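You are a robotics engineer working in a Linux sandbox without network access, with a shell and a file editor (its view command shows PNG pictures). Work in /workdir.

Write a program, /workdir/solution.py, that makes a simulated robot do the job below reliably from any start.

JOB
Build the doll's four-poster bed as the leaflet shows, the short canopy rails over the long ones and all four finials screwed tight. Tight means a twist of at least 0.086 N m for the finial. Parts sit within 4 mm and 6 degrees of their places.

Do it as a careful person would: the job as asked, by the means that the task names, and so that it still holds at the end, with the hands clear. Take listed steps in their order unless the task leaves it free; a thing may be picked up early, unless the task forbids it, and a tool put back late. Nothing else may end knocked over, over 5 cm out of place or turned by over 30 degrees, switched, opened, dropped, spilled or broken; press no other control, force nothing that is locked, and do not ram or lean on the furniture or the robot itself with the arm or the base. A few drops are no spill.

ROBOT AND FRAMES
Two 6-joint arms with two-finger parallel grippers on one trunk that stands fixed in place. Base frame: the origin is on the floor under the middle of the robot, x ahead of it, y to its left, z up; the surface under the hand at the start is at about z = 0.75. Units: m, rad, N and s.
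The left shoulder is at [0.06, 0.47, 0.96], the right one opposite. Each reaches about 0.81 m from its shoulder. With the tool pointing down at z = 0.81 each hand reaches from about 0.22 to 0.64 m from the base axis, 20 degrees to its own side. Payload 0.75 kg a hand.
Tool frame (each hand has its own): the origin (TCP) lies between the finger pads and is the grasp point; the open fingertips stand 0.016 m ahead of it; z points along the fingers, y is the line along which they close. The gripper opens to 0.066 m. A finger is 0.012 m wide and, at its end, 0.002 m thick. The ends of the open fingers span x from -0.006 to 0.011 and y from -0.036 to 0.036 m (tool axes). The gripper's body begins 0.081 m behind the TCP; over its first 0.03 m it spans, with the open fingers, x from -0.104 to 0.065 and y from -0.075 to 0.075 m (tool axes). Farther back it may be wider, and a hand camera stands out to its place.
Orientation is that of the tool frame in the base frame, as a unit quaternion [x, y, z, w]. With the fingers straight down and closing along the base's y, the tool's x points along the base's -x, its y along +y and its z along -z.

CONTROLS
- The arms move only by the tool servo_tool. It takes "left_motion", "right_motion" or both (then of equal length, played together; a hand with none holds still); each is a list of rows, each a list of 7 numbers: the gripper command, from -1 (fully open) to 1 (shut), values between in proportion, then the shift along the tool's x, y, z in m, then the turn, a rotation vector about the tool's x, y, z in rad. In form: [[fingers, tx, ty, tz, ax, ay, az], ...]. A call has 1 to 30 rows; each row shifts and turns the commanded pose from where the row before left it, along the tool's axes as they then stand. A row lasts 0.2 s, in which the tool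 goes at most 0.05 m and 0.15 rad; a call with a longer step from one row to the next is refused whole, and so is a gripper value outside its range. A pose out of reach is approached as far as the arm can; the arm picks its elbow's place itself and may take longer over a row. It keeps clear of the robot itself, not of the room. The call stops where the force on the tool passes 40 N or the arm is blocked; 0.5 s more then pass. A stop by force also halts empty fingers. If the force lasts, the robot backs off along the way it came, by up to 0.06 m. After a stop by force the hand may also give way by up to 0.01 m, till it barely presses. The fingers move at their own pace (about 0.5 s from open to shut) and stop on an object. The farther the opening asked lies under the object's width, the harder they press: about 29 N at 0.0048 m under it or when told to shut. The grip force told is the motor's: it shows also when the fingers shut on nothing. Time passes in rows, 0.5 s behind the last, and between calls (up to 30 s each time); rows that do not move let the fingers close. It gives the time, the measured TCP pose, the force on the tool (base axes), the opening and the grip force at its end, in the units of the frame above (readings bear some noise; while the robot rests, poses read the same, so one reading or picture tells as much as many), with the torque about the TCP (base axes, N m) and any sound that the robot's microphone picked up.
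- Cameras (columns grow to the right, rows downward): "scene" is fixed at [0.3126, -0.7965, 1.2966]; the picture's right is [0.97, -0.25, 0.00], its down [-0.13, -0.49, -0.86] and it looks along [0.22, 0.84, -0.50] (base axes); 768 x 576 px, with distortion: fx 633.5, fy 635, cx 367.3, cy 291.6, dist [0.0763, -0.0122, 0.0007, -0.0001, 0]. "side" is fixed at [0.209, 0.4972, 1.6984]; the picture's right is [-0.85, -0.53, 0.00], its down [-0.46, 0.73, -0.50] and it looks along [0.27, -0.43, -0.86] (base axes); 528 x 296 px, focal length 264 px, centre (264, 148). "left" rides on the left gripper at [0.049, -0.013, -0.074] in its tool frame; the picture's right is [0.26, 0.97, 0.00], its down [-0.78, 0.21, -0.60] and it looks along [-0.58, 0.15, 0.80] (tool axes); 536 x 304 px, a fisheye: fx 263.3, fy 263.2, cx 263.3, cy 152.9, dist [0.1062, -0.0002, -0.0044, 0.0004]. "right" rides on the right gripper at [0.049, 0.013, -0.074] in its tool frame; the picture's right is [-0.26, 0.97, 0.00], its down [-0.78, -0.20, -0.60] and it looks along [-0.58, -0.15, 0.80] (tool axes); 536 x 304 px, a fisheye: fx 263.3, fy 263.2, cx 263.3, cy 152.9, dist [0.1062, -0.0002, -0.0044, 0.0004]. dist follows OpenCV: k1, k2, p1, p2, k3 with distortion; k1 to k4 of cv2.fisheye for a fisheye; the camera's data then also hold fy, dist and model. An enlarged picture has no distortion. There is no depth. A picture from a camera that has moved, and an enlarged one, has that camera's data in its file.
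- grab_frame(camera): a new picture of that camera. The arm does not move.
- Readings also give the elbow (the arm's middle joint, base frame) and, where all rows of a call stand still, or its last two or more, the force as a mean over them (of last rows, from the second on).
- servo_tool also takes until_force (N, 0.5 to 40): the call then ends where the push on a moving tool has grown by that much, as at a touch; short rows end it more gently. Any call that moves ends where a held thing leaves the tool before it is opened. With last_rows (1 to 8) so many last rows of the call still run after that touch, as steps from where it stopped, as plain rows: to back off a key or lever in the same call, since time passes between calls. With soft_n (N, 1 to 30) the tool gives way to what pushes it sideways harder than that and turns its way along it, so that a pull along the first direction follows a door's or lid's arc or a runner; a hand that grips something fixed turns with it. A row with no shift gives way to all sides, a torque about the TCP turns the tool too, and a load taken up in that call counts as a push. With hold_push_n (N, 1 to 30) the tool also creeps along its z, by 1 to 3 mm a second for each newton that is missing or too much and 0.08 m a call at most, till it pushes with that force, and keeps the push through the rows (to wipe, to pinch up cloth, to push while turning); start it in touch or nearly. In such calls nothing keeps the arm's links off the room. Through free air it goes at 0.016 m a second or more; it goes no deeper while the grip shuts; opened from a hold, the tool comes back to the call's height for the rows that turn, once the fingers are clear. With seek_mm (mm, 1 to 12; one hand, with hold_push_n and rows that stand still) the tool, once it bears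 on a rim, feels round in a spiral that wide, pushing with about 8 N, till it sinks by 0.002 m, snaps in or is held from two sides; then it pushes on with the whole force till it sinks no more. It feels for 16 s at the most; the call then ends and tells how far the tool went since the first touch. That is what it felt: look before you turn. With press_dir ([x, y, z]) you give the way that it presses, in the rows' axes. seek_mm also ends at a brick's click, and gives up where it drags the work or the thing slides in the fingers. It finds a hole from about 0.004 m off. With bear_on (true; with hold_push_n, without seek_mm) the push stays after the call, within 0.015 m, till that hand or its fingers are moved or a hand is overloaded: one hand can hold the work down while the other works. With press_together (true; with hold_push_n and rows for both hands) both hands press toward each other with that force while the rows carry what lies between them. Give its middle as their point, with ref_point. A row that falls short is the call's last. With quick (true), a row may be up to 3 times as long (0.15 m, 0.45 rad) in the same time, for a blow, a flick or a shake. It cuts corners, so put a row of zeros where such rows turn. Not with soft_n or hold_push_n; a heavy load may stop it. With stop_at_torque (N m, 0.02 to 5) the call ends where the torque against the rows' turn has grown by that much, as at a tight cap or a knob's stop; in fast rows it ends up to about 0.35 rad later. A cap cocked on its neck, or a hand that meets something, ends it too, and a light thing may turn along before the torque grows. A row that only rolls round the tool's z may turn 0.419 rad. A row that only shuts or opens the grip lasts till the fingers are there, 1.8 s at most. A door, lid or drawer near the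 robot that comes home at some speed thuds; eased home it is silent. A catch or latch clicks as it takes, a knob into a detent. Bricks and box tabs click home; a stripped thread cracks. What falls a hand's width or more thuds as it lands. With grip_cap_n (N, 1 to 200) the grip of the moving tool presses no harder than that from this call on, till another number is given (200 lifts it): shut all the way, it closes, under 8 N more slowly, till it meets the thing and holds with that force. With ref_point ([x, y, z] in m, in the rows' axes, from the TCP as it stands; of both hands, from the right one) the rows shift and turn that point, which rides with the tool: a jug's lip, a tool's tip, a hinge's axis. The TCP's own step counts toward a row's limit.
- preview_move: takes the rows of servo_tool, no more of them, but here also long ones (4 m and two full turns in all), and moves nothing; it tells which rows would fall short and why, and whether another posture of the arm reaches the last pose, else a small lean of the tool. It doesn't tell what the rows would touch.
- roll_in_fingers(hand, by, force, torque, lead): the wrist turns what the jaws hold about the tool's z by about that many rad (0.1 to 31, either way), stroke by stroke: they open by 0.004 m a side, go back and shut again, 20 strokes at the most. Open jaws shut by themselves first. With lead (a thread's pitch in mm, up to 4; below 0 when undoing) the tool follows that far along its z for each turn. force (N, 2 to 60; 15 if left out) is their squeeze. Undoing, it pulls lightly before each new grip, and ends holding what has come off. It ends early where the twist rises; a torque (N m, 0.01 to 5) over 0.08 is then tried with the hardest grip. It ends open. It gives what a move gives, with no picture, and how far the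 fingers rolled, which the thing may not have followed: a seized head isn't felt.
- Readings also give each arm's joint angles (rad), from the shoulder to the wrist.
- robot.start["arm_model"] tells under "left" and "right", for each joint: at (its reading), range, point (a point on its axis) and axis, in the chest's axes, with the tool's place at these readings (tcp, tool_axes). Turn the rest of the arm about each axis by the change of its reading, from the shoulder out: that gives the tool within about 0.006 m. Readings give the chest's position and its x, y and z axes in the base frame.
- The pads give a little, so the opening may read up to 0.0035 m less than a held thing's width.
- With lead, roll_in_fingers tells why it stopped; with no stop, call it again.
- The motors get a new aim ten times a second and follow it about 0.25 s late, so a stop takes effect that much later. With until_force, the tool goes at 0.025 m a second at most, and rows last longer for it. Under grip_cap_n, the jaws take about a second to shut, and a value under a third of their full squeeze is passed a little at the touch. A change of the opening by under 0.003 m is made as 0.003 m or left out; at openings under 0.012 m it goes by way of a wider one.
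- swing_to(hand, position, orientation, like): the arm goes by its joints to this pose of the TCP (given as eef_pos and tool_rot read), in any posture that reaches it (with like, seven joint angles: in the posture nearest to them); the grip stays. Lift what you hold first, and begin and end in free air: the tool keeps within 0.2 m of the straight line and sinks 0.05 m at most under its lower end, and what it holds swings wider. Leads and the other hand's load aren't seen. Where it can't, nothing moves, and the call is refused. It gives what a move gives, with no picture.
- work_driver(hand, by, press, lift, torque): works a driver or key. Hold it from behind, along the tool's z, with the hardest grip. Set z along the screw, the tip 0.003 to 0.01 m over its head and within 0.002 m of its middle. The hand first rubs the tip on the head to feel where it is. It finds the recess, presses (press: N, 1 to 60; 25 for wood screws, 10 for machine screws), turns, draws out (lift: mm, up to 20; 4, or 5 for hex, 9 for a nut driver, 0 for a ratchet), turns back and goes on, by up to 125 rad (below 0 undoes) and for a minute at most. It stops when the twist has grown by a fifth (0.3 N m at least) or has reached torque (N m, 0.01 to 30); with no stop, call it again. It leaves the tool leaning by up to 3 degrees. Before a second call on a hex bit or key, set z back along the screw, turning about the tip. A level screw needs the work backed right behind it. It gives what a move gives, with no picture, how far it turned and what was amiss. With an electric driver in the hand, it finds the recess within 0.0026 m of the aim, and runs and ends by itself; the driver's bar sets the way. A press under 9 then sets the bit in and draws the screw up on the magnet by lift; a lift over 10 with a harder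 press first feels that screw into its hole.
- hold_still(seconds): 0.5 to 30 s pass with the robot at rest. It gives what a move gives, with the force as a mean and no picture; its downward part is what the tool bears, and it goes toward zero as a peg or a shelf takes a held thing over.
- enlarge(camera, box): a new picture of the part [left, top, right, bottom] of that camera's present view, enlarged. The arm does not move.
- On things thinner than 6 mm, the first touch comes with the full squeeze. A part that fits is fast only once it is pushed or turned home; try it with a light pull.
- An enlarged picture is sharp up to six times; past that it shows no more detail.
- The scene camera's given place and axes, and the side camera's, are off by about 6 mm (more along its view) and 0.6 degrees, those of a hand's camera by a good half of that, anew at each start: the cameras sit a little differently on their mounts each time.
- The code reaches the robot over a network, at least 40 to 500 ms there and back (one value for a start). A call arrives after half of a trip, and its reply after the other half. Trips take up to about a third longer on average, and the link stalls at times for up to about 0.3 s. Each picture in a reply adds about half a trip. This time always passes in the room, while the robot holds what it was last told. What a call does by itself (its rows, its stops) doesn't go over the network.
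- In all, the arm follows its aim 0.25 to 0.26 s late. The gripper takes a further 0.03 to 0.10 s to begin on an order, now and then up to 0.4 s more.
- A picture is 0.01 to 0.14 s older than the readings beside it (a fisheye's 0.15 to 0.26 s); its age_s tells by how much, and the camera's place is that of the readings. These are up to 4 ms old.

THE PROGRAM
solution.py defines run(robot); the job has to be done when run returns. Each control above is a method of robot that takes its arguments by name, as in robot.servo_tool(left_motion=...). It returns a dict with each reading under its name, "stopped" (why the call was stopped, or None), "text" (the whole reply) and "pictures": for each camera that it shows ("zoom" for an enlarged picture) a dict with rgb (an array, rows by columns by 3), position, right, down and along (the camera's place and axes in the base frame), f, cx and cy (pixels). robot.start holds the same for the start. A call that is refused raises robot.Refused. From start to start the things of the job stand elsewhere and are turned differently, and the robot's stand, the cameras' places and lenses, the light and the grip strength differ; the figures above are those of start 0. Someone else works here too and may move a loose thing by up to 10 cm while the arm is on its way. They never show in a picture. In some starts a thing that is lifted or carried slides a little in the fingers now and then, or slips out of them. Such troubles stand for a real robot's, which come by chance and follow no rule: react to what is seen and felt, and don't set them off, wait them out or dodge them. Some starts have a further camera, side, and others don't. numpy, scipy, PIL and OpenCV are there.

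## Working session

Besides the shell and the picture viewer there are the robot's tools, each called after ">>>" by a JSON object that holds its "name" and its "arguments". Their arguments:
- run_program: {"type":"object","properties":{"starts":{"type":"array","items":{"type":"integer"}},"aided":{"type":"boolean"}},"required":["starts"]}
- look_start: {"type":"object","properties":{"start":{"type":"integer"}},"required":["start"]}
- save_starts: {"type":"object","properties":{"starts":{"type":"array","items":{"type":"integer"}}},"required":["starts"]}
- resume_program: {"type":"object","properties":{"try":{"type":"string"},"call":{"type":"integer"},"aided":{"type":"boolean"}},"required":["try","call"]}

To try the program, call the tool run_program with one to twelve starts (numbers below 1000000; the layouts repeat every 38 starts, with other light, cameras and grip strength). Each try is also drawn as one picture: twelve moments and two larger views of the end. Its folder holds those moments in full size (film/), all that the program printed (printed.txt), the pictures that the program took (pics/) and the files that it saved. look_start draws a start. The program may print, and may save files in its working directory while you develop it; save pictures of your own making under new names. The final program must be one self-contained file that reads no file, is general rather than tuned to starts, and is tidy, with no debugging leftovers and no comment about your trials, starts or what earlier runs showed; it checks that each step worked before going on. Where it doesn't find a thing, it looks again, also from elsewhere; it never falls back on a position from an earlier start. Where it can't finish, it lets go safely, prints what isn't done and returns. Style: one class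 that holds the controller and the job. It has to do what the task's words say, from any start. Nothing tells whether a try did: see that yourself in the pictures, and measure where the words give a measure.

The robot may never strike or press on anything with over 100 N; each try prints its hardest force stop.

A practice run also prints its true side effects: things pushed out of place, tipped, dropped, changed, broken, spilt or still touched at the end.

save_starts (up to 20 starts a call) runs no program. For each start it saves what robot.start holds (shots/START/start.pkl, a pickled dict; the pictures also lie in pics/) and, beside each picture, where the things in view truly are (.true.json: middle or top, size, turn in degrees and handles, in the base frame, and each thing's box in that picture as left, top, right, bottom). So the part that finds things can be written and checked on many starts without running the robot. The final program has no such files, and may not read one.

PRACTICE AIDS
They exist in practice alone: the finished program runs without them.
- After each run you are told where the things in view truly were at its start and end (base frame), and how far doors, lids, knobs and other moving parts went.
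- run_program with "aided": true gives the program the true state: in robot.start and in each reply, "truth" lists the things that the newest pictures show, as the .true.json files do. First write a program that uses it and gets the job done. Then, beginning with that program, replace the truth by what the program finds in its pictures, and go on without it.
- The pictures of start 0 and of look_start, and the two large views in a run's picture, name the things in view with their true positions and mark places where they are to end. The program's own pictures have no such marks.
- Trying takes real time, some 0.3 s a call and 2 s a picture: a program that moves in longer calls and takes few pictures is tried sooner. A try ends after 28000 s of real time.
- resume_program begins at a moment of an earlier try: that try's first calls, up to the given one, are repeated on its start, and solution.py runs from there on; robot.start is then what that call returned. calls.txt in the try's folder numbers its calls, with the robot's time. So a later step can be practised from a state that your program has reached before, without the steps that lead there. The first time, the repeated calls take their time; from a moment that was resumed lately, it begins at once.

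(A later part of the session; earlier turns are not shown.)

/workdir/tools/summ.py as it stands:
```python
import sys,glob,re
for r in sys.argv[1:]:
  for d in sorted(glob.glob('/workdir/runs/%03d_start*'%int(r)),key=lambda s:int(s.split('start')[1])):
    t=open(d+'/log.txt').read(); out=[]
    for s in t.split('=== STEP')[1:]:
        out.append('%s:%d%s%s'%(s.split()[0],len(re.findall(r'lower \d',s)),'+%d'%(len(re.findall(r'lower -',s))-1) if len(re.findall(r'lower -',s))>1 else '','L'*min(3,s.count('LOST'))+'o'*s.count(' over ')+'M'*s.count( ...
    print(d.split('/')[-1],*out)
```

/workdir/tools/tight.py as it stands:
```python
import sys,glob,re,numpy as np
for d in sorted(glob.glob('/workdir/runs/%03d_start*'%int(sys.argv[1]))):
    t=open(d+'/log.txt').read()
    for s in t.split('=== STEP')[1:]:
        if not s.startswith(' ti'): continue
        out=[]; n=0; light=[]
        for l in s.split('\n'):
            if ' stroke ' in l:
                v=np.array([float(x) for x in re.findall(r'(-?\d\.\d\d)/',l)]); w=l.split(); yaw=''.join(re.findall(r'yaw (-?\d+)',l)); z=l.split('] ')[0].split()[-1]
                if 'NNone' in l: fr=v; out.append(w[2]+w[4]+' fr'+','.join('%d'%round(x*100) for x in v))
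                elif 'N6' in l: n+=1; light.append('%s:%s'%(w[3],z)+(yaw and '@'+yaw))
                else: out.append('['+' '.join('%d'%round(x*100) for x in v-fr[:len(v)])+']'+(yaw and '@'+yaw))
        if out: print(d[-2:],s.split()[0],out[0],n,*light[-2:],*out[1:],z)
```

>>> {"name": "run_program", "arguments": {"starts": [88,89,90,91,92,93], "aided": true}}

```text
start 88: the program ran to its end; ended at 2844 s after 1216 calls; force stops 0; side effects: none; picture: runs/032_start88/film.png
truly, at the start (base frame, m): doll bed frame middle [0.501, -0.052, 0.78], turned -88.0 degrees; bed slat middle [0.326, 0.234, 0.771], turned -91.0 degrees; bed slat middle [0.384, 0.233, 0.771], turned -91.0 degrees; bed slat middle [0.442, 0.232, 0.771], turned -91.0 degrees; bed slat middle [0.5, 0.232, 0.771], turned -91.0 degrees; doll bed headboard middle [0.438, -0.296, 0.811], turned -90.0 degrees; doll bed footboard middle [0.438, -0.386, 0.793], turned -90.0 degrees; bedpost middle [0.573, -0.257, 0.853], turned -90.0 degrees; bedpost middle [0.573, -0.313, 0.853], turned -90.0 degrees; bedpost middle [0.573, -0.369, 0.853], turned -90.0 degrees; bedpost middle [0.573, -0.425, 0.853], turned -90.0 degrees; long canopy rail middle [0.317, -0.05, 0.77], turned -90.0 degrees; short canopy rail middle [0.556, 0.231, 0.77], turned -91.0 degrees; long canopy rail middle [0.369, -0.05, 0.77], turned -90.0 degrees; short canopy rail middle [0.61, 0.23, 0.77], turned -91.0 degrees; finial middle [0.323, -0.257, 0.771], turned -90.0 degrees
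truly, at the end (base frame, m): doll bed frame middle [0.501, -0.051, 0.78], turned -89.0 degrees; bed slat middle [0.501, -0.022, 0.805], turned -179.0 degrees; bed slat middle [0.501, 0.036, 0.805], turned 1.0 degrees; bed slat middle [0.503, -0.138, 0.805], turned 1.0 degrees; bed slat middle [0.502, -0.08, 0.805], turned -179.0 degrees; doll bed headboard middle [0.5, 0.084, 0.845], turned 91.0 degrees; doll bed footboard middle [0.503, -0.186, 0.827], turned -89.0 degrees; bedpost middle [0.583, -0.185, 0.887], turned -92.0 degrees; bedpost middle [0.423, -0.187, 0.887], turned -2.0 degrees; bedpost middle [0.42, 0.083, 0.887], turned 177.0 degrees; bedpost middle [0.579, 0.085, 0.887], turned -91.0 degrees; long canopy rail middle [0.581, -0.05, 0.962], turned -90.0 degrees; short canopy rail middle [0.503, -0.186, 0.97], turned -179.0 degrees; long canopy rail middle [0.422, -0.051, 0.962], turned -89.0 degrees; short canopy rail middle [0.499, 0.084, 0.97], turned 1.0 degrees; finial middle [0.42, 0.083, 0.987], turned 63.0 degrees
Setback while trying to fit a finial: the finial is not where it was

start 89: the program ran to its end; ended at 2513 s after 1245 calls; force stops 0; side effects: none; picture: runs/032_start89/film.png
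truly, at the start (base frame, m): doll bed frame middle [0.531, 0.072, 0.78], turned -83.0 degrees; bed slat middle [0.322, 0.365, 0.771], turned -87.0 degrees; bed slat middle [0.38, 0.368, 0.771], turned -87.0 degrees; bed slat middle [0.438, 0.371, 0.771], turned -87.0 degrees; bed slat middle [0.496, 0.374, 0.771], turned -87.0 degrees; doll bed headboard middle [0.45, -0.21, 0.811], turned -90.0 degrees; doll bed footboard middle [0.45, -0.3, 0.793], turned -90.0 degrees; bedpost middle [0.585, -0.171, 0.853], turned -90.0 degrees; bedpost middle [0.585, -0.227, 0.853], turned -90.0 degrees; bedpost middle [0.585, -0.283, 0.853], turned -90.0 degrees; bedpost middle [0.585, -0.339, 0.853], turned -90.0 degrees; long canopy rail middle [0.312, 0.047, 0.77], turned -84.0 degrees; short canopy rail middle [0.552, 0.377, 0.77], turned -87.0 degrees; long canopy rail middle [0.364, 0.052, 0.77], turned -84.0 degrees; short canopy rail middle [0.606, 0.38, 0.77], turned -87.0 degrees; finial middle [0.366, -0.168, 0.768], turned 12.0 degrees
truly, at the end (base frame, m): doll bed frame middle [0.526, 0.065, 0.78], turned -88.0 degrees; bed slat middle [0.527, 0.036, 0.805], turned -178.0 degrees; bed slat middle [0.523, 0.152, 0.805], turned 2.0 degrees; bed slat middle [0.525, 0.094, 0.805], turned 2.0 degrees; bed slat middle [0.529, -0.022, 0.805], turned -178.0 degrees; doll bed headboard middle [0.521, 0.2, 0.845], turned 92.0 degrees; doll bed footboard middle [0.531, -0.07, 0.827], turned -88.0 degrees; bedpost middle [0.601, 0.203, 0.887], turned 1.0 degrees; bedpost middle [0.451, -0.073, 0.887], turned -92.0 degrees; bedpost middle [0.611, -0.067, 0.887], turned 179.0 degrees; bedpost middle [0.441, 0.197, 0.887], turned -90.0 degrees; long canopy rail middle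 [0.446, 0.062, 0.962], turned -88.0 degrees; short canopy rail middle [0.521, 0.2, 0.97], turned 2.0 degrees; long canopy rail middle [0.606, 0.068, 0.962], turned -88.0 degrees; short canopy rail middle [0.53, -0.07, 0.97], turned -178.0 degrees; finial middle [0.611, -0.067, 0.987], turned -119.0 degrees

start 90: the program ran to its end; ended at 2311 s after 1177 calls; force stops 0; side effects: none; picture: runs/032_start90/film.png
truly, at the start (base frame, m): doll bed frame middle [0.524, 0.095, 0.78], turned -90.0 degrees; bed slat middle [0.317, 0.415, 0.771], turned -93.0 degrees; bed slat middle [0.375, 0.412, 0.771], turned -93.0 degrees; bed slat middle [0.433, 0.41, 0.771], turned -93.0 degrees; bed slat middle [0.491, 0.407, 0.771], turned -93.0 degrees; doll bed headboard middle [0.45, -0.16, 0.811], turned -90.0 degrees; doll bed footboard middle [0.45, -0.25, 0.793], turned -90.0 degrees; bedpost middle [0.585, -0.121, 0.853], turned -90.0 degrees; bedpost middle [0.585, -0.177, 0.853], turned -90.0 degrees; bedpost middle [0.585, -0.233, 0.853], turned -90.0 degrees; bedpost middle [0.585, -0.289, 0.853], turned -90.0 degrees; long canopy rail middle [0.317, 0.1, 0.77], turned -90.0 degrees; short canopy rail middle [0.547, 0.404, 0.77], turned -93.0 degrees; long canopy rail middle [0.369, 0.1, 0.77], turned -90.0 degrees; short canopy rail middle [0.601, 0.402, 0.77], turned -93.0 degrees; finial middle [0.27, -0.097, 0.76], turned -53.0 degrees
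truly, at the end (base frame, m): doll bed frame middle [0.524, 0.091, 0.78], turned -91.0 degrees; bed slat middle [0.523, 0.004, 0.805], turned 179.0 degrees; bed slat middle [0.526, 0.178, 0.805], turned -1.0 degrees; bed slat middle [0.523, 0.062, 0.805], turned -1.0 degrees; bed slat middle [0.525, 0.12, 0.805], turned -1.0 degrees; doll bed headboard middle [0.526, 0.226, 0.845], turned -91.0 degrees; doll bed footboard middle [0.522, -0.044, 0.827], turned -91.0 degrees; bedpost middle [0.602, -0.045, 0.887], turned -4.0 degrees; bedpost middle [0.442, -0.042, 0.888], turned -94.0 degrees; bedpost middle [0.606, 0.225, 0.887], turned -4.0 degrees; bedpost middle [0.447, 0.227, 0.887], turned -4.0 degrees; long canopy rail middle [0.444, 0.092, 0.962], turned -91.0 degrees; short canopy rail middle [0.526, 0.226, 0.97], turned -1.0 degrees; long canopy rail middle [0.604, 0.09, 0.962], turned -91.0 degrees; short canopy rail middle [0.521, -0.045, 0.97], turned -1.0 degrees; finial middle [0.606, 0.225, 0.987], turned -5.0 degrees

start 91: the program ran to its end; ended at 2259 s after 1190 calls; force stops 0; side effects: none; picture: runs/032_start91/film.png
truly, at the start (base frame, m): doll bed frame middle [0.517, -0.043, 0.78], turned -93.0 degrees; bed slat middle [0.323, 0.296, 0.771], turned -100.0 degrees; bed slat middle [0.38, 0.286, 0.771], turned -100.0 degrees; bed slat middle [0.438, 0.275, 0.771], turned -100.0 degrees; bed slat middle [0.495, 0.265, 0.771], turned -100.0 degrees; doll bed headboard middle [0.45, -0.31, 0.811], turned -90.0 degrees; doll bed footboard middle [0.45, -0.4, 0.793], turned -90.0 degrees; bedpost middle [0.585, -0.271, 0.853], turned -90.0 degrees; bedpost middle [0.585, -0.327, 0.853], turned -90.0 degrees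; bedpost middle [0.585, -0.383, 0.853], turned -90.0 degrees; bedpost middle [0.585, -0.439, 0.853], turned -90.0 degrees; long canopy rail middle [0.32, -0.06, 0.77], turned -86.0 degrees; short canopy rail middle [0.55, 0.256, 0.77], turned -100.0 degrees; long canopy rail middle [0.372, -0.057, 0.77], turned -86.0 degrees; short canopy rail middle [0.603, 0.246, 0.77], turned -100.0 degrees; finial middle [0.333, -0.257, 0.768], turned -39.0 degrees
truly, at the end (base frame, m): doll bed frame middle [0.513, -0.038, 0.78], turned -95.0 degrees; bed slat middle [0.516, -0.009, 0.805], turned 175.0 degrees; bed slat middle [0.522, 0.049, 0.805], turned 175.0 degrees; bed slat middle [0.511, -0.066, 0.805], turned -5.0 degrees; bed slat middle [0.506, -0.124, 0.805], turned 175.0 degrees; doll bed headboard middle [0.526, 0.097, 0.845], turned 85.0 degrees; doll bed footboard middle [0.502, -0.172, 0.827], turned -95.0 degrees; bedpost middle [0.581, -0.179, 0.887], turned -8.0 degrees; bedpost middle [0.605, 0.09, 0.887], turned -8.0 degrees; bedpost middle [0.422, -0.165, 0.887], turned -97.0 degrees; bedpost middle [0.446, 0.104, 0.887], turned -97.0 degrees; long canopy rail middle [0.433, -0.03, 0.962], turned -95.0 degrees; short canopy rail middle [0.526, 0.097, 0.97], turned -5.0 degrees; long canopy rail middle [0.593, -0.044, 0.962], turned -95.0 degrees; short canopy rail middle [0.501, -0.172, 0.97], turned 175.0 degrees; finial middle [0.446, 0.104, 0.987], turned -158.0 degrees

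start 92: the program ran to its end; ended at 2619 s after 1286 calls; force stops 0; side effects: none; picture: runs/032_start92/film.png
truly, at the start (base frame, m): doll bed frame middle [0.52, -0.091, 0.78], turned -91.0 degrees; bed slat middle [0.329, 0.196, 0.771], turned -91.0 degrees; bed slat middle [0.387, 0.194, 0.771], turned -91.0 degrees; bed slat middle [0.445, 0.193, 0.771], turned -91.0 degrees; bed slat middle [0.503, 0.192, 0.771], turned -91.0 degrees; doll bed headboard middle [0.45, -0.36, 0.811], turned -90.0 degrees; doll bed footboard middle [0.45, -0.45, 0.793], turned -90.0 degrees; bedpost middle [0.585, -0.321, 0.853], turned -90.0 degrees; bedpost middle [0.585, -0.377, 0.853], turned -90.0 degrees; bedpost middle [0.585, -0.433, 0.853], turned -90.0 degrees; bedpost middle [0.585, -0.489, 0.853], turned -90.0 degrees; long canopy rail middle [0.307, -0.103, 0.77], turned -88.0 degrees; short canopy rail middle [0.559, 0.191, 0.77], turned -91.0 degrees; long canopy rail middle [0.359, -0.101, 0.77], turned -88.0 degrees; short canopy rail middle [0.613, 0.19, 0.77], turned -91.0 degrees; finial middle [0.411, -0.274, 0.76], turned -102.0 degrees
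truly, at the end (base frame, m): doll bed frame middle [0.517, -0.097, 0.78], turned -94.0 degrees; bed slat middle [0.519, -0.068, 0.805], turned 176.0 degrees; bed slat middle [0.524, -0.011, 0.805], turned 176.0 degrees; bed slat middle [0.51, -0.184, 0.805], turned -4.0 degrees; bed slat middle [0.515, -0.126, 0.805], turned 176.0 degrees; doll bed headboard middle [0.528, 0.037, 0.845], turned 86.0 degrees; doll bed footboard middle [0.507, -0.232, 0.827], turned -94.0 degrees; bedpost middle [0.608, 0.031, 0.887], turned -6.0 degrees; bedpost middle [0.448, 0.043, 0.887], turned -7.0 degrees; bedpost middle [0.587, -0.239, 0.888], turned -6.0 degrees; bedpost middle [0.427, -0.226, 0.887], turned -7.0 degrees; long canopy rail middle [0.596, -0.103, 0.962], turned -94.0 degrees; short canopy rail middle [0.528, 0.037, 0.97], turned -4.0 degrees; long canopy rail middle [0.438, -0.091, 0.962], turned -95.0 degrees; short canopy rail middle [0.506, -0.232, 0.97], turned 176.0 degrees; finial middle [0.608, 0.031, 0.987], turned -144.0 degrees

start 93: the program ran to its end; ended at 2825 s after 1380 calls; force stops 0; side effects: none; picture: runs/032_start93/film.png
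truly, at the start (base frame, m): doll bed frame middle [0.574, -0.003, 0.78], turned -88.0 degrees; bed slat middle [0.38, 0.29, 0.771], turned -91.0 degrees; bed slat middle [0.438, 0.289, 0.771], turned -91.0 degrees; bed slat middle [0.496, 0.288, 0.771], turned -91.0 degrees; bed slat middle [0.554, 0.287, 0.771], turned -91.0 degrees; doll bed headboard middle [0.5, -0.26, 0.811], turned -90.0 degrees; doll bed footboard middle [0.5, -0.35, 0.793], turned -90.0 degrees; bedpost middle [0.635, -0.221, 0.853], turned -90.0 degrees; bedpost middle [0.635, -0.277, 0.853], turned -90.0 degrees; bedpost middle [0.635, -0.333, 0.853], turned -90.0 degrees; bedpost middle [0.635, -0.389, 0.853], turned -90.0 degrees; long canopy rail middle [0.354, 0.003, 0.77], turned -90.0 degrees; short canopy rail middle [0.61, 0.286, 0.77], turned -91.0 degrees; long canopy rail middle [0.406, 0.003, 0.77], turned -90.0 degrees; short canopy rail middle [0.663, 0.285, 0.77], turned -91.0 degrees; finial middle [0.397, -0.236, 0.768], turned -45.0 degrees
truly, at the end (base frame, m): doll bed frame middle [0.571, -0.011, 0.78], turned -91.0 degrees; bed slat middle [0.569, -0.097, 0.805], turned 179.0 degrees; bed slat middle [0.573, 0.076, 0.805], turned 179.0 degrees; bed slat middle [0.57, -0.039, 0.805], turned 179.0 degrees; bed slat middle [0.572, 0.018, 0.805], turned -1.0 degrees; doll bed headboard middle [0.574, 0.124, 0.845], turned 88.0 degrees; doll bed footboard middle [0.568, -0.145, 0.827], turned -91.0 degrees; bedpost middle [0.648, -0.148, 0.887], turned -93.0 degrees; bedpost middle [0.487, -0.143, 0.887], turned -94.0 degrees; bedpost middle [0.494, 0.126, 0.887], turned -93.0 degrees; bedpost middle [0.654, 0.122, 0.887], turned -93.0 degrees; long canopy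 rail middle [0.651, -0.012, 0.962], turned -91.0 degrees; short canopy rail middle [0.574, 0.124, 0.97], turned -1.0 degrees; long canopy rail middle [0.491, -0.009, 0.962], turned -91.0 degrees; short canopy rail middle [0.568, -0.146, 0.97], turned 179.0 degrees; finial middle [0.654, 0.122, 0.987], turned 120.0 degrees
```

```bash
cd /workdir && python3 tools/summ.py 32 2>&1 | cut -c1-400 | head -60; python3 tools/tight.py 32 | cut -c1-260 | head -40
```

```text
032_start88 fi:0 fi26:0 0:1 1:1 2:1o 3:2o 4:7o 5:2 6:1+1 7:6 8:1 9:1 10:1+2 11:1 12:1+1 13:1o 14:0+1 15:0+1 16:0+1 17:0LM re:0L 17:0+1 ti26:0 ti27:0 ti28:0 ti29:0LLL ch:0
032_start89 fi:0 fi26:0 0:1 1:1 2:3 3:3o 4:1o 5:1 6:1o 7:1 8:2 9:2 10:1 11:1 12:1 13:1o 14:0+1 15:0+1 16:0+1 17:0+1 ti26:0 ti27:0 ti28:0 ti29:0 ch:0L
032_start90 fi:0 fi26:0 0:3 1:2 2:1 3:1 4:2o 5:1 6:1o 7:2o 8:1 9:2 10:1 11:1 12:2 13:1o 14:0+1 15:0+1 16:0+1 17:0+1 ti26:0 ti27:0 ti28:0 ti29:0L ch:0L
032_start91 fi:0 fi26:0 0:3 1:1 2:3o 3:3o 4:5o 5:1 6:1o 7:1 8:4 9:3 10:1 11:1L 12:1 13:1o 14:0+1 15:0+2 16:0+1 17:0+1 ti26:0 ti27:0 ti28:0 ti29:0 ch:0
032_start92 fi:0 fi26:0 0:1 1:1 2:4o 3:4o 4:1o 5:3 6:3 7:5 8:2 9:1 10:1 11:3+1L 12:1 13:2o 14:0+1 15:0+1 16:0+1 17:0+1 ti26:0 ti27:0 ti28:0 ti29:0LLL ch:0LL
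032_start93 fi:0 fi26:0 0:2 1:2+2 2:1o 3:1o 4:2o 5:2 6:6o 7:1 8:1 9:1 10:1+2o 11:1 12:1 13:2o 14:0+2 15:0+1 16:0+4 17:0+1 ti26:0 ti27:0 ti28:0 ti29:0 ch:0
88 ti26 lt45 fr13,10,-1,13 25 13:224. 11:224. lt45 fr15,10,-1,10 [3 19] [6 17 16 5] 224.1
88 ti27 rt0 fr-1,3,3,3 8 43:224.3 24:224. rt0 fr8,2,2,4 [7 10 13 20] [11 7 9 22] 224.
88 ti28 rt45 fr16,14,11,2 18 18:224.1 15:224.1 rt45 fr17,13,11,4 [14 4 23] [23] 224.1
88 ti29 lt0 fr5,2,-3,7 7 43:224.7@3 41:224.@77 lt0 fr5,3,7,4 [13 10 12 0]@66 [1 23]@63 224.
89 ti26 lt45 fr22,23,14,3 18 18:224.1 16:224. lt45 fr17,19,13,1 [20 35] [15 9 15 14] 224.
89 ti27 lt0 fr2,2,4,5 8 43:224.1 15:224. lt0 fr3,1,-2,0 [7 15 30] [18] 224.
89 ti28 rt55 fr14,-6,10,15 44 9:224.@-102 9:224.@-103 rt55 fr9,1,11,12 [16 14 -1 3]@-118 [7 19]@-119 224.
89 ti29 rt25 fr9,5,6,-1 18 20:224. 12:224.1 rt25 fr11,9,9,5 [24] [23] 224.1
90 ti26 lt45 fr23,19,15,8 17 19:224.1@33 13:224.@23 lt45 fr21,16,15,11 [22]@19 [3 10 22]@-5 224.
90 ti27 rt35 fr13,7,8,7 19 18:224.1 14:224.1 rt35 fr13,11,6,2 [15 17 11 16] [13 18] 223.9
90 ti28 rt55 fr15,9,7,12 36 11:224.2 11:224.2 rt55 fr11,4,10,11 [17 21 8 5] [5 16 7 11] 224.2
90 ti29 lt15 fr6,9,7,12 7 44:224.6 40:224. lt15 fr10,12,8,6 [7 -2 20] [12 4 22] 224.
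91 ti26 rt0 fr6,5,6,5 8 43:224. 11:224. rt0 fr1,1,2,4 [22 28] [11 20 20 10] 224.
91 ti27 lt0 fr1,0,1,2 7 43:224.5@135 34:224. lt0 fr1,5,2,2 [10 4 4 16]@-150 [16 19]@-158 224.
91 ti28 lt55 fr19,11,-4,12 25 13:224.1 12:224.1 lt55 fr12,11,0,14 [25] [19 27] 224.1
91 ti29 rt45 fr13,13,15,7 17 18:224. 10:223.8 rt45 fr12,14,13,5 [6 -4 2 -1] [11 13 16 2] [15 26] 223.9
92 ti26 rt35 fr9,8,11,1 21 18:224.2 17:224.1 rt35 fr11,8,4,0 [9 11 12 10] [19] 224.2
92 ti27 lt55 fr11,5,10,14 38 10:223.7@-133 10:223.9@-133 lt55 fr12,6,11,13 [9 24]@-139 [7 17 12 2]@-145 224.
92 ti28 lt35 fr10,11,6,2 21 19:224. 10:224. lt35 fr11,9,3,5 [10 18 28] [8 17 24] 224.
92 ti29 rt0 fr-1,2,0,7 8 43:224. 10:224. rt0 fr-2,1,7,3 [24] [22] 224.
93 ti26 lt55 fr15,15,12,18 31 11:223.9@158 10:223.8@136 lt55 fr16,5,7,20 [22]@125 [25]@122 223.9
93 ti27 rt55 fr13,1,16,14 40 10:224. 10:224. rt55 fr17,4,9,22 [14 25] [9 20] 224.
93 ti28 rt25 fr13,15,7,5 18 21:224.1 16:224.1 rt25 fr12,10,8,7 [9 23] [15 17 26] 224.1
93 ti29 lt25 fr14,14,11,3 18 20:224.2 17:224.1 lt25 fr8,10,8,4 [10 23] [14 21 29] 224.1
```

View /workdir/runs/032_start90/film.png

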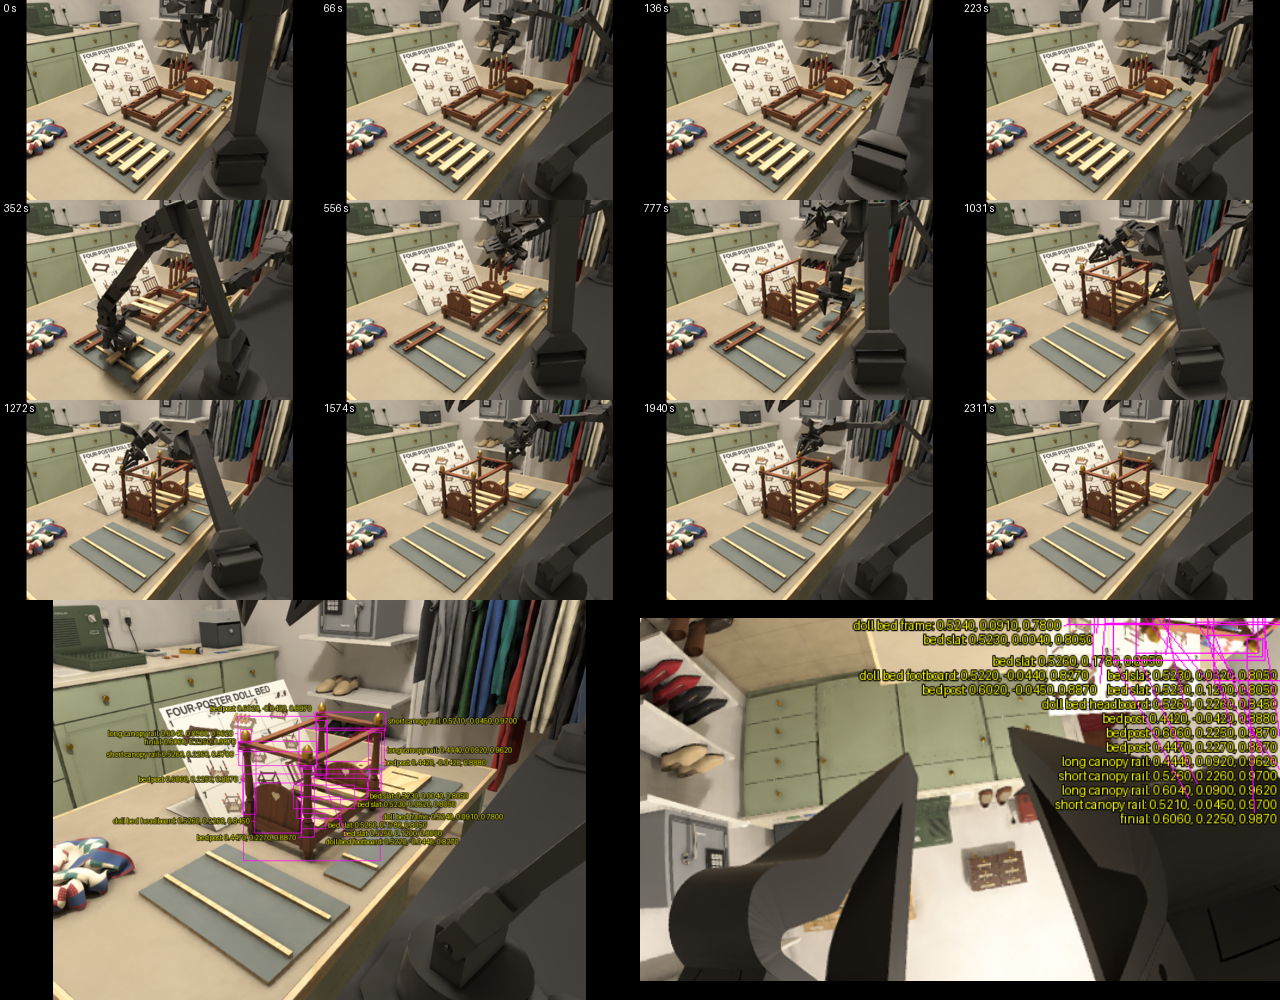

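```bash
cd /workdir; grep -h TEXT runs/032_*/log.txt | cut -d' ' -f3- | sed 's/[0-9.-]\+/N/g' | sort | uniq -c | sort -rn | head -20 | cut -c1-250
```

```text
(no output)
```

```bash
cd /workdir && cat src/60_survey.py src/70_planning.py
```

```text
    # ------------------------------------------------------------ finding things

    def free_arm(self, point):
        """The empty arm that is best placed for a point."""
        return max(self.arms, key=lambda arm: (arm.load is None, arm.side * point[1]))

    def look_from(self, arm, points, distances, rises, postures):
        """Takes a hand where it sees some points well, unlike some earlier postures, and gives its picture."""
        q, eyes = self.viewpoints(arm, (points.min(0) + points.max(0)) / 2, distances, rises)
        if not len(q):
            return None
        other = self.other(arm)
        in_the_way = self.balls(other, other.q, other.opening)
        sights = np.pad(np.linspace(eyes, points.mean(0), 12, axis=1), ((0, 0), (0, 0), (0, 1)))
        cost = 0.15 * np.abs(q - arm.q).max(1) - 10 * np.minimum(gap_between(sights, in_the_way), 0.1)
        if postures and self.surveyed:
            earlier = (self.tool_at(arm, np.array(postures)) @ arm.camera.place)[:, :3, 3]
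            cost -= 2 * np.minimum(np.linalg.norm(eyes[:, None] - earlier, axis=2).min(1) / distances[1], 0.7)
        elif postures:
            cost -= np.linalg.norm((q[:, None] - postures) * (2, 1, 1, 1, 1, 0.6), axis=2).min(1)
        self.travel(arm, q[cost.argmin()], WIDEST)
        postures.append(arm.q)
        return self.photograph(arm, points)

    def look_over(self, points, postures):
        """A picture of some points, with the camera's pose gauged afresh on the trays and the bed."""
        arm, distances = self.free_arm(points.mean(0)), np.add((0.16, 0.28), min(0.6 * np.ptp(points, axis=0).max(), 0.18))
        view = self.look_from(arm, points, distances, (40, 80), postures)
        self.loosen(arm.tool, (0.7, 0.7, 0.7, 2, 2, 2), self.where(arm.tool))
        for base in self.bases if view else ():
            self.observe(view, base)
        return view

    def extent(self, thing):
        return np.vstack([self.corners(member) for member in self.family(thing)])

    @staticmethod
    def area(thing, middle, radius):
        """The corners of the patch of table that holds a thing which is somewhere round a place."""
        half = np.add(radius, 0.3 * np.ptp(thing.kind.model.bounds, axis=0).max())
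        return np.array([(*middle + half * np.array(corner), TABLE) for corner in itertools.product((-1, 1), repeat=2)])

    def lose(self, thing):
        """Takes a thing out of what is believed to be on the table; it is kept on the floor below its last place."""
        self.reset(thing, None, shift(*apply(self.where(thing), thing.kind.model.middle)[:2], 0), 0)

    def is_lost(self, thing):
        return self.where(thing)[2, 3] < TABLE / 2

    def backing(self, view, thing):
        """How much a picture speaks for a thing being about where it is believed to be; below zero if against it."""
        quality = view and self.track([view], thing)
        return 0 if quality is None else (quality - SURE) * len(self.marks(view, [thing], 5).pixel)

    def confirm(self, thing, backing=0):
        """Whether close looks, taken together, show a thing about where it is believed to be; if not, it is lost."""
        postures = []
        for _ in range(3):
            backing = 0.7 * backing + self.backing(self.look_over(self.extent(thing), postures), thing)
            if backing > 0:
                return True
        self.lose(thing)
        return False

    def put(self, base, place):
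        """Believes the bed or a tray to stand at about a place."""
        self.reset(base, None, place, 0)
        self.loosen(base, (60, 60, 0.1, 0.3, 0.3, 150))

    def narrowed(self, view, base):
        """The doubt about the bed or a tray that is known to show within some pixels of where it is believed to."""
        rates = self.relation(base, view.camera)
        flow = self.marks(view, self.family(base), 12, alone=True).flow.reshape(-1, 6)
        return np.linalg.inv(np.linalg.inv(rates @ self.covariance @ rates.T) + flow.T @ flow / len(flow) / 6 ** 2)

    def locate(self, arm, base, middle, radius):
        """Looks for the bed or a tray round a place, from several sides if need be."""
        postures, last = [], base.place
        for _ in range(4):
            view, fits = self.look_from(arm, self.area(base, middle, radius), (0.36, 0.48), (50, 75), postures), []
            for place in self.candidates(view, base, middle, radius) if view else ():
                self.put(base, place)
                fit = self.match(view, base, self.narrowed(view, base), True)
                if fit and fit.quality > 0.45:
                    fits.append((fit, place))
            if fits:
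                fit, place = max(fits, key=lambda entry: entry[0].quality)
                self.put(base, place)
                self.learn(self.relation(base, arm.camera), fit.information, fit.pull)
                self.loosen(base, (1, 1, 0, 0, 0, 5))
                if not self.surveyed or self.confirm(base):
                    return True
            self.reset(base, None, last, 0)
        return False

    def find(self, part, middle, radius):
        """Looks for a part round a place, by turns at the whole area and closely at the best guess so far."""
        area, last, views, postures, fits = self.area(part, middle, radius), part.place, [], [], []
        seats = [self.where(self.frame) @ seat for sort, seat in STEPS if sort is part.kind and not self.occupant(sort, seat)]
        for close in (False, True, False, True):
            if close and not (fits and fits[0].proof > 0.2):
                continue
            part.place = fits[0].place if close else last
            view = self.look_over(self.corners(part) if close else area, postures)
            if view:
                views.append(Record(**vars(view) | {'camera': None, 'lens': self.eye(view), 'slopes': {}}))
                guesses = [fit.place for fit in fits[:3]] + self.candidates(view, part, middle, radius) + seats
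                fits = sorted((self.refit(views, part, guess) for guess in guesses), key=lambda fit: -fit.proof)
                if len(views) > 1 and fits and fits[0].proof > SURE:
                    place = max(fits[0].place, fits[0].place @ part.kind.turned_over, key=lambda T: T[2, 2])
                    self.reset(part, view.camera, inv(self.where(view.camera)) @ place, (1, 1, 1, 15, 15, 15))
                    self.attach(part, self.frame if self.is_seated(part) else None)
                    self.observe(view, part)
                    return True
        part.place = last
        return False

    def find_finials(self, middle, looks):
        """Looks round a place on the table for the finials whose places are not known."""
        postures = []
        for _ in range(looks):
            lost = list(filter(self.is_lost, self.finials))
            view = lost and self.look_from(self.free_arm(middle), self.area(lost[0], middle, 0.19), (0.32, 0.46), (55, 85), postures)
            for spot in self.glints(view) if view else ():
                if lost and self.find(lost[0], spot[:2], 0.012):
                    lost.pop(0)

    def search(self, thing):
        """Looks for a lost thing round its last place and then all over the table; a part may yet lie under another."""
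        last = self.where(thing)[:2, 3]
        for middle in [last] + sorted(PATCHES, key=lambda patch: np.linalg.norm(patch - last)):
            if thing is self.frame:
                self.locate(self.free_arm(middle), thing, middle, 0.14)
            elif thing.kind is FINIAL:
                self.find_finials(middle, 4 if middle is last else 2)
            else:
                self.find(thing, middle, 0.14)
            if not self.is_lost(thing):
                return
        if thing is self.frame:
            raise RuntimeError('the bed frame is not to be seen')
        self.hidden.append(thing)

    def review(self):
        """Looks the bed and all the parts over; what isn't where it should be counts as lost."""
        for base in self.bases:
            self.loosen(base, (1, 1, 0, 0, 0, 4))
        if self.confirm(self.frame):
            parts = [part for part in self.things if not (part in self.bases or self.is_lost(part))]
            for base in self.bases + [None]:
                group = [part for part in parts if part.parent is base]
                view = self.look_over(self.extent(base), []) if base and group else None
                for part, backing in [(part, self.backing(view, part)) for part in group]:
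                    if backing <= 0:
                        self.confirm(part, backing)

    def gauge(self, arm, bases, count):
        """Looks at the bed or some trays from very different postures."""
        postures = [arm.q]
        for _ in range(count):
            view = self.look_from(arm, np.vstack([self.extent(base) for base in bases]), (0.26, 0.42), (35, 80), postures)
            for thing in self.things if view else ():
                self.observe(view, thing)

    def survey(self):
        """Finds the frame and the trays, and gauges each arm's errors on them."""
        self.rest()
        if not any(self.locate(arm, self.frame, np.array([0.52, 0]), (0.15, 0.22)) for arm in self.arms):
            raise RuntimeError('the bed frame is not to be seen')
        for arm in self.arms:
            self.gauge(arm, [self.frame], 4)
            self.rest()
        for tray, beside in zip(self.trays, ((-0.18, 0), (-0.05, 0.3), (-0.05, -0.3))):
            middle = self.where(self.frame)[:2, 3] + beside
            if not self.locate(self.free_arm(middle), tray, middle, 0.14):
                raise RuntimeError(f'the {tray.kind.name} is not to be seen')
        for arm, tray in zip(self.arms, self.trays[1:]):
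            self.gauge(arm, [tray], 3)
            self.gauge(arm, [self.frame, self.trays[0]], 3)
            self.rest()
        for finial in self.finials:
            finial.place = self.where(self.trays[2]) @ shift(0, -0.08, -TABLE)
        self.surveyed = True

    # ------------------------------------------------------------ choosing grips

    def awkwardness(self, q):
        """The cost of a posture: stretched, with a straight wrist, near a joint's end or like one that has just failed."""
        ends = np.maximum(0, q - JOINT_RANGE[1] + 0.15) + np.maximum(0, JOINT_RANGE[0] + 0.15 - q)
        cost = (8 * np.maximum(0, 0.75 - q[..., 2]) + 8 * np.maximum(0, 0.5 - q[..., 4]) + 16 * ends.sum(-1)
                + 0.06 * (q[..., 3] ** 2 + q[..., 5] ** 2)
                + sum(4 * (np.abs(q - failed).max(-1) < 0.25) for failed in self.shunned))
        return np.where(self.within_range(q), cost, np.inf)

    def grip_costs(self, arm, part, tools, widths, margin=0.001):
        """What it costs to take a part up, or set it down, with each of many poses of the tool."""
        q = self.reach(arm, np.array([tools, tools @ BACK, shift(0, 0, part.kind.entry + HOVER) @ tools]))
        cost = self.awkwardness(q).max(0) + np.where(np.ptp(q, axis=0).max(-1) < 0.8, 0, np.inf)
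        cost[tools[..., 2, 3] - 0.1 * tools[..., 2, 2] < TABLE + 0.04] = np.inf
        usable = np.isfinite(cost)
        if usable.any():
            _, first, same = np.unique(q[0][usable].round(3), axis=0, return_index=True, return_inverse=True)
            q, opening = q[:2, usable][:, first], np.broadcast_to(widths, cost.shape)[usable][first] + PLAY
            gap = np.concatenate([self.room(self.balls(arm, q[:, k], opening[k]), [part]).min(0)
                                  for k in batches(opening, 300)])[same.ravel()]
            cost[usable] += np.maximum(0, 0.006 - gap) / 0.002 + np.select(
                [gap > margin, gap > margin - 0.004], [0, CRAMPED * (1 + (margin - gap) / 0.002)], np.inf)
        return cost

    @staticmethod
    def peril(part, places):
        """The cost of having a part high up or near the table's edge."""
        x, _, z = np.moveaxis(apply(places, [part.kind.model.middle])[..., 0, :] - TABLE * EZ, -1, 0)
        return 6 * z + (15 + 200 * z) * np.maximum(0, INLAND - x)

    def meeting(self, part, giver, given, taken):
        """The cheapest way to hand a part over in the air: its cost, both grips' numbers and the part's pose."""
        taker = self.other(giver)
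        costs = given.costs[:, None] + taken.costs
        costs[cdist(given.grips[:, :3, 3], taken.grips[:, :3, 3]) < 0.024] = np.inf
        costs[:, part.kind.spans > taken.widths] = np.inf
        pairs = []
        for a, b in zip(*np.unravel_index(np.argsort(costs, None)[:min(np.isfinite(costs).sum(), 6000)], costs.shape)):
            gap = gap_between(moved(given.grips[a], hand_balls(giver.side, given.widths[a] + PLAY)),
                              moved(taken.grips[b], hand_balls(taker.side, taken.widths[b] + 2 * PLAY)))
            if gap > 0.006:
                pairs.append((a, b, costs[a, b] + max(0, 0.014 - gap) / 0.005))
                if len(pairs) == 60:
                    break
        if not pairs:
            return None
        a, b, costs = map(np.array, zip(*pairs))
        places = np.tile(pose(), (1500, 1, 1))
        places[:, :3, :3] = Rotation.random(len(places), self.random).as_matrix()
        places[:, :3, 3] = self.random.uniform((0.32, -0.1, 0.88), (0.54, 0.1, 1.16), (len(places), 3))
        places = places @ shift(*-part.kind.model.middle)
        places = places[self.room(moved(places, part.kind.model.balls[::3]), [part]) > 0.028][:800]
        sides = ((giver, places[:, None] @ given.grips[a]), (taker, places[:, None] @ taken.grips[b]))
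        costs = costs + self.peril(part, places)[:, None] + sum(self.awkwardness(self.reach(*side)) for side in sides)
        for i, k in zip(*np.unravel_index(np.argsort(costs, None)[:min(np.isfinite(costs).sum(), 200)], costs.shape)):
            q = np.array([self.reach(arm, tools[i, k] @ np.array([pose(), BACK, BACK @ BACK])) for arm, tools in sides])
            first, second = self.balls(giver, q[0], 0.03), self.balls(taker, q[1], 0.03)
            everything = np.r_[np.vstack(first), np.vstack(second), moved(places[i], part.kind.model.balls)]
            if (self.within_range(q).all() and np.ptp(q, axis=1).max() < 0.8 and self.room(everything, [part]) > 0.028
                    and min(gap_between(first[1:], second[0]).min(), gap_between(second[1:], first[0]).min()) > 0.01):
                return Record(cost=costs[i, k] + 2, given=a[k], taken=b[k], place=places[i], taker=taker)
        return None

    def free_places(self, part, roughness):
        """Poses in which a part could rest on a free spot of a tray."""
        sort, count = part.kind, 400
        spots = np.vstack([apply(self.where(tray), self.random.uniform(*tray.kind.model.bounds, (count, 3)))
                           for tray in self.trays])
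        places = turn(EZ, self.random.uniform(0, 2 * np.pi, len(spots))) @ self.random.choice(sort.rests, len(spots))
        places[:, :2, 3] += spots[:, :2]
        under = apply(places, self.random.uniform(*sort.model.bounds + [[-0.012], [0.012]], (40, 3)))
        heights = self.ground(under.reshape(-1, 3), [thing for thing in self.things if thing is not part])
        heights = heights.reshape(len(spots), -1)
        places[:, 2, 3] += heights.max(1)
        return places[(np.ptp(heights, axis=1) < roughness) & (heights.max(1) > TABLE + 4 * MM)]

    def relay(self, part, giver, given, wanted):
        """The cheapest way to put a finial on a tray, from where a hand can take it with a better grip."""
        places, again = self.free_places(part, MM), min(taken.costs.min() for taken in wanted) + 10
        k, onward = np.flatnonzero(FINIAL.grips[:, 1, 1] > 0.99), np.inf
        for arm, taken in zip(self.arms, wanted):
            costs = self.grip_costs(arm, part, places[:, None] @ taken.grips[k], taken.widths[k], 0.0015)
            onward = np.minimum(onward, (costs + np.minimum(taken.costs[k], again)).min(1) + self.peril(part, places))
            if arm is giver:
                thither = costs.min(1)
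        best = np.concatenate([np.argsort(thither + onward + 99 * side * (places[:, 2, 2] > 0.9))[:25] for side in (1, -1)])
        places, a = places[best, None] @ part.kind.alike, np.argsort(given.costs)[:12]
        costs = self.grip_costs(giver, part, places[:, :, None] @ given.grips[a], given.widths[a], 0)
        costs += onward[best, None, None] + given.costs[a]
        i, j, k = np.unravel_index(costs.argmin(), costs.shape)
        return Record(cost=costs[i, j, k] + 5, given=a[k], place=places[i, j], taker=None)

    def aside(self, part, giver, given):
        """The cheapest way to lay a part down, as low as may be, on a free spot."""
        places, a = self.free_places(part, MM if part.kind is FINIAL else 0.017)[:, None], given.costs.argmin()
        places = (places @ part.kind.alike).reshape(-1, 4, 4)
        costs = self.grip_costs(giver, part, places @ given.grips[a], given.widths[a], 0)
        costs += self.peril(part, places) + 100 * (apply(places, [part.kind.model.middle])[:, 0, 2] - TABLE)
        return Record(cost=costs.min() + 12, given=a, place=places[costs.argmin()], taker=None) if len(costs) else None

    def pushes(self, part):
        """Ways to push a part along with the fingertips, the cheaper the better it can be taken afterward."""
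        sort, place, count = part.kind, self.where(part), 300
        balls, middle = moved(place, sort.model.balls), apply(place, sort.model.middle)
        for ahead in (turn(EZ, self.random.random()) @ spins(24))[:, :3, 0]:
            move = shift(*ahead * self.random.uniform(0.025, 0.06))
            if self.room(moved(move, balls), [part]) < min(self.room(balls, [part]), 0) - 3 * MM:
                continue
            onward = min(self.grip_costs(arm, part, move @ place @ sort.approaches, sort.spans).min() for arm in self.arms)
            onward = min(onward, 3 * CRAMPED) + 3 * self.peril(part, move @ place)
            rays = ahead + np.outer(self.random.uniform(-0.012, 0.012, count), EZ)
            depths = self.cast(middle - ahead, rays, [part])[0]
            rear = depths < depths.min() + 4 * MM
            tips = middle - ahead + rays[rear] * (depths - self.random.uniform(0.004, 0.015, count))[rear, None]
            yaws, rolls = self.random.uniform(0, 2 * np.pi, (2, len(tips)))
            starts = turn(EZ, yaws) @ turn(EY, np.pi + self.random.normal(0, 0.3, len(tips))) @ turn(EZ, rolls)
            starts[:, :3, 3] = tips - 0.0145 * starts[:, :3, 2]
            ends = shift(*0.01 * ahead) @ move @ starts
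            for arm in self.arms if len(tips) else ():
                q = self.reach(arm, np.array([starts @ BACK, starts, (starts + ends) / 2, ends, ends @ BACK]))
                hands, costs = self.balls(arm, q, 0), self.awkwardness(q).max(0) + 200 * (tips - middle)[:, 2]
                clear = (self.room(hands[:2]).min(0) > MM) & (self.room(hands[2:], [part]).min(0) > 0)
                for k in np.flatnonzero(clear & np.isfinite(costs) & (np.ptp(q, axis=0).max(-1) < 0.8)):
                    yield Record(cost=costs[k] + onward, arm=arm, start=starts[k], end=ends[k])

    def wanted_grips(self, part, seats):
        """For each arm, what it costs to get a part into one of some seats from each grip, or by way of the other arm."""
        sort = part.kind
        tools = (self.where(self.frame) @ seats)[:, None] @ sort.grips
        direct = [sort.costs + self.grip_costs(arm, part, tools, sort.widths, 0.002).min(0) for arm in self.arms]
        wanted = []
        for own, others in zip(direct, direct[::-1]):
            apart = np.linalg.norm((sort.grips - sort.grips[others.argmin()])[:, :3, 3], axis=1) > 0.04
            costs = np.minimum(own, np.where(apart, sort.costs + others.min() + 8, np.inf))
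            wanted.append(Record(grips=sort.grips, widths=sort.widths, costs=costs))
        return wanted

    def plan(self, part, seats, detour):
        """The cheapest way to get a part into one of some seats: which arm takes it how, and how it is passed on."""
        sort, holder, wanted, plans = part.kind, self.holder(part), self.wanted_grips(part, seats), []
        for arm, own, others in zip(self.arms, wanted, wanted[::-1]):
            if holder is arm:
                given = self.present_grip(arm)
                costs = self.grip_costs(arm, part, self.where(self.frame) @ seats @ given.grips, arm.opening, -MM)
                ways = [Record(cost=costs.min() - detour, seat=seats[costs.argmin()])]
            elif holder is None:
                costs = self.grip_costs(arm, part, self.where(part) @ sort.approaches, sort.spans)
                given = Record(grips=sort.grips, widths=sort.widths, costs=costs + 0.4 * sort.costs)
                ways = [Record(cost=(costs + own.costs).min() - detour, given=(costs + own.costs).argmin())]
            else:
                continue
            if given.costs.min() + min(own.costs.min(), others.costs.min()) + 3 < min(way.cost for way in plans + ways):
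                ways += [self.relay(part, arm, given, wanted) if sort is FINIAL else self.meeting(part, arm, given, others)]
            plans += [Record(part=part, arm=arm, **vars(way)) for way in ways if way]
        return min(plans, key=lambda plan: plan.cost)

    @staticmethod
    def present_grip(arm):
        return Record(grips=inv(arm.load.place)[None], widths=np.array([arm.opening + 2 * MM]), costs=np.zeros(1))
```

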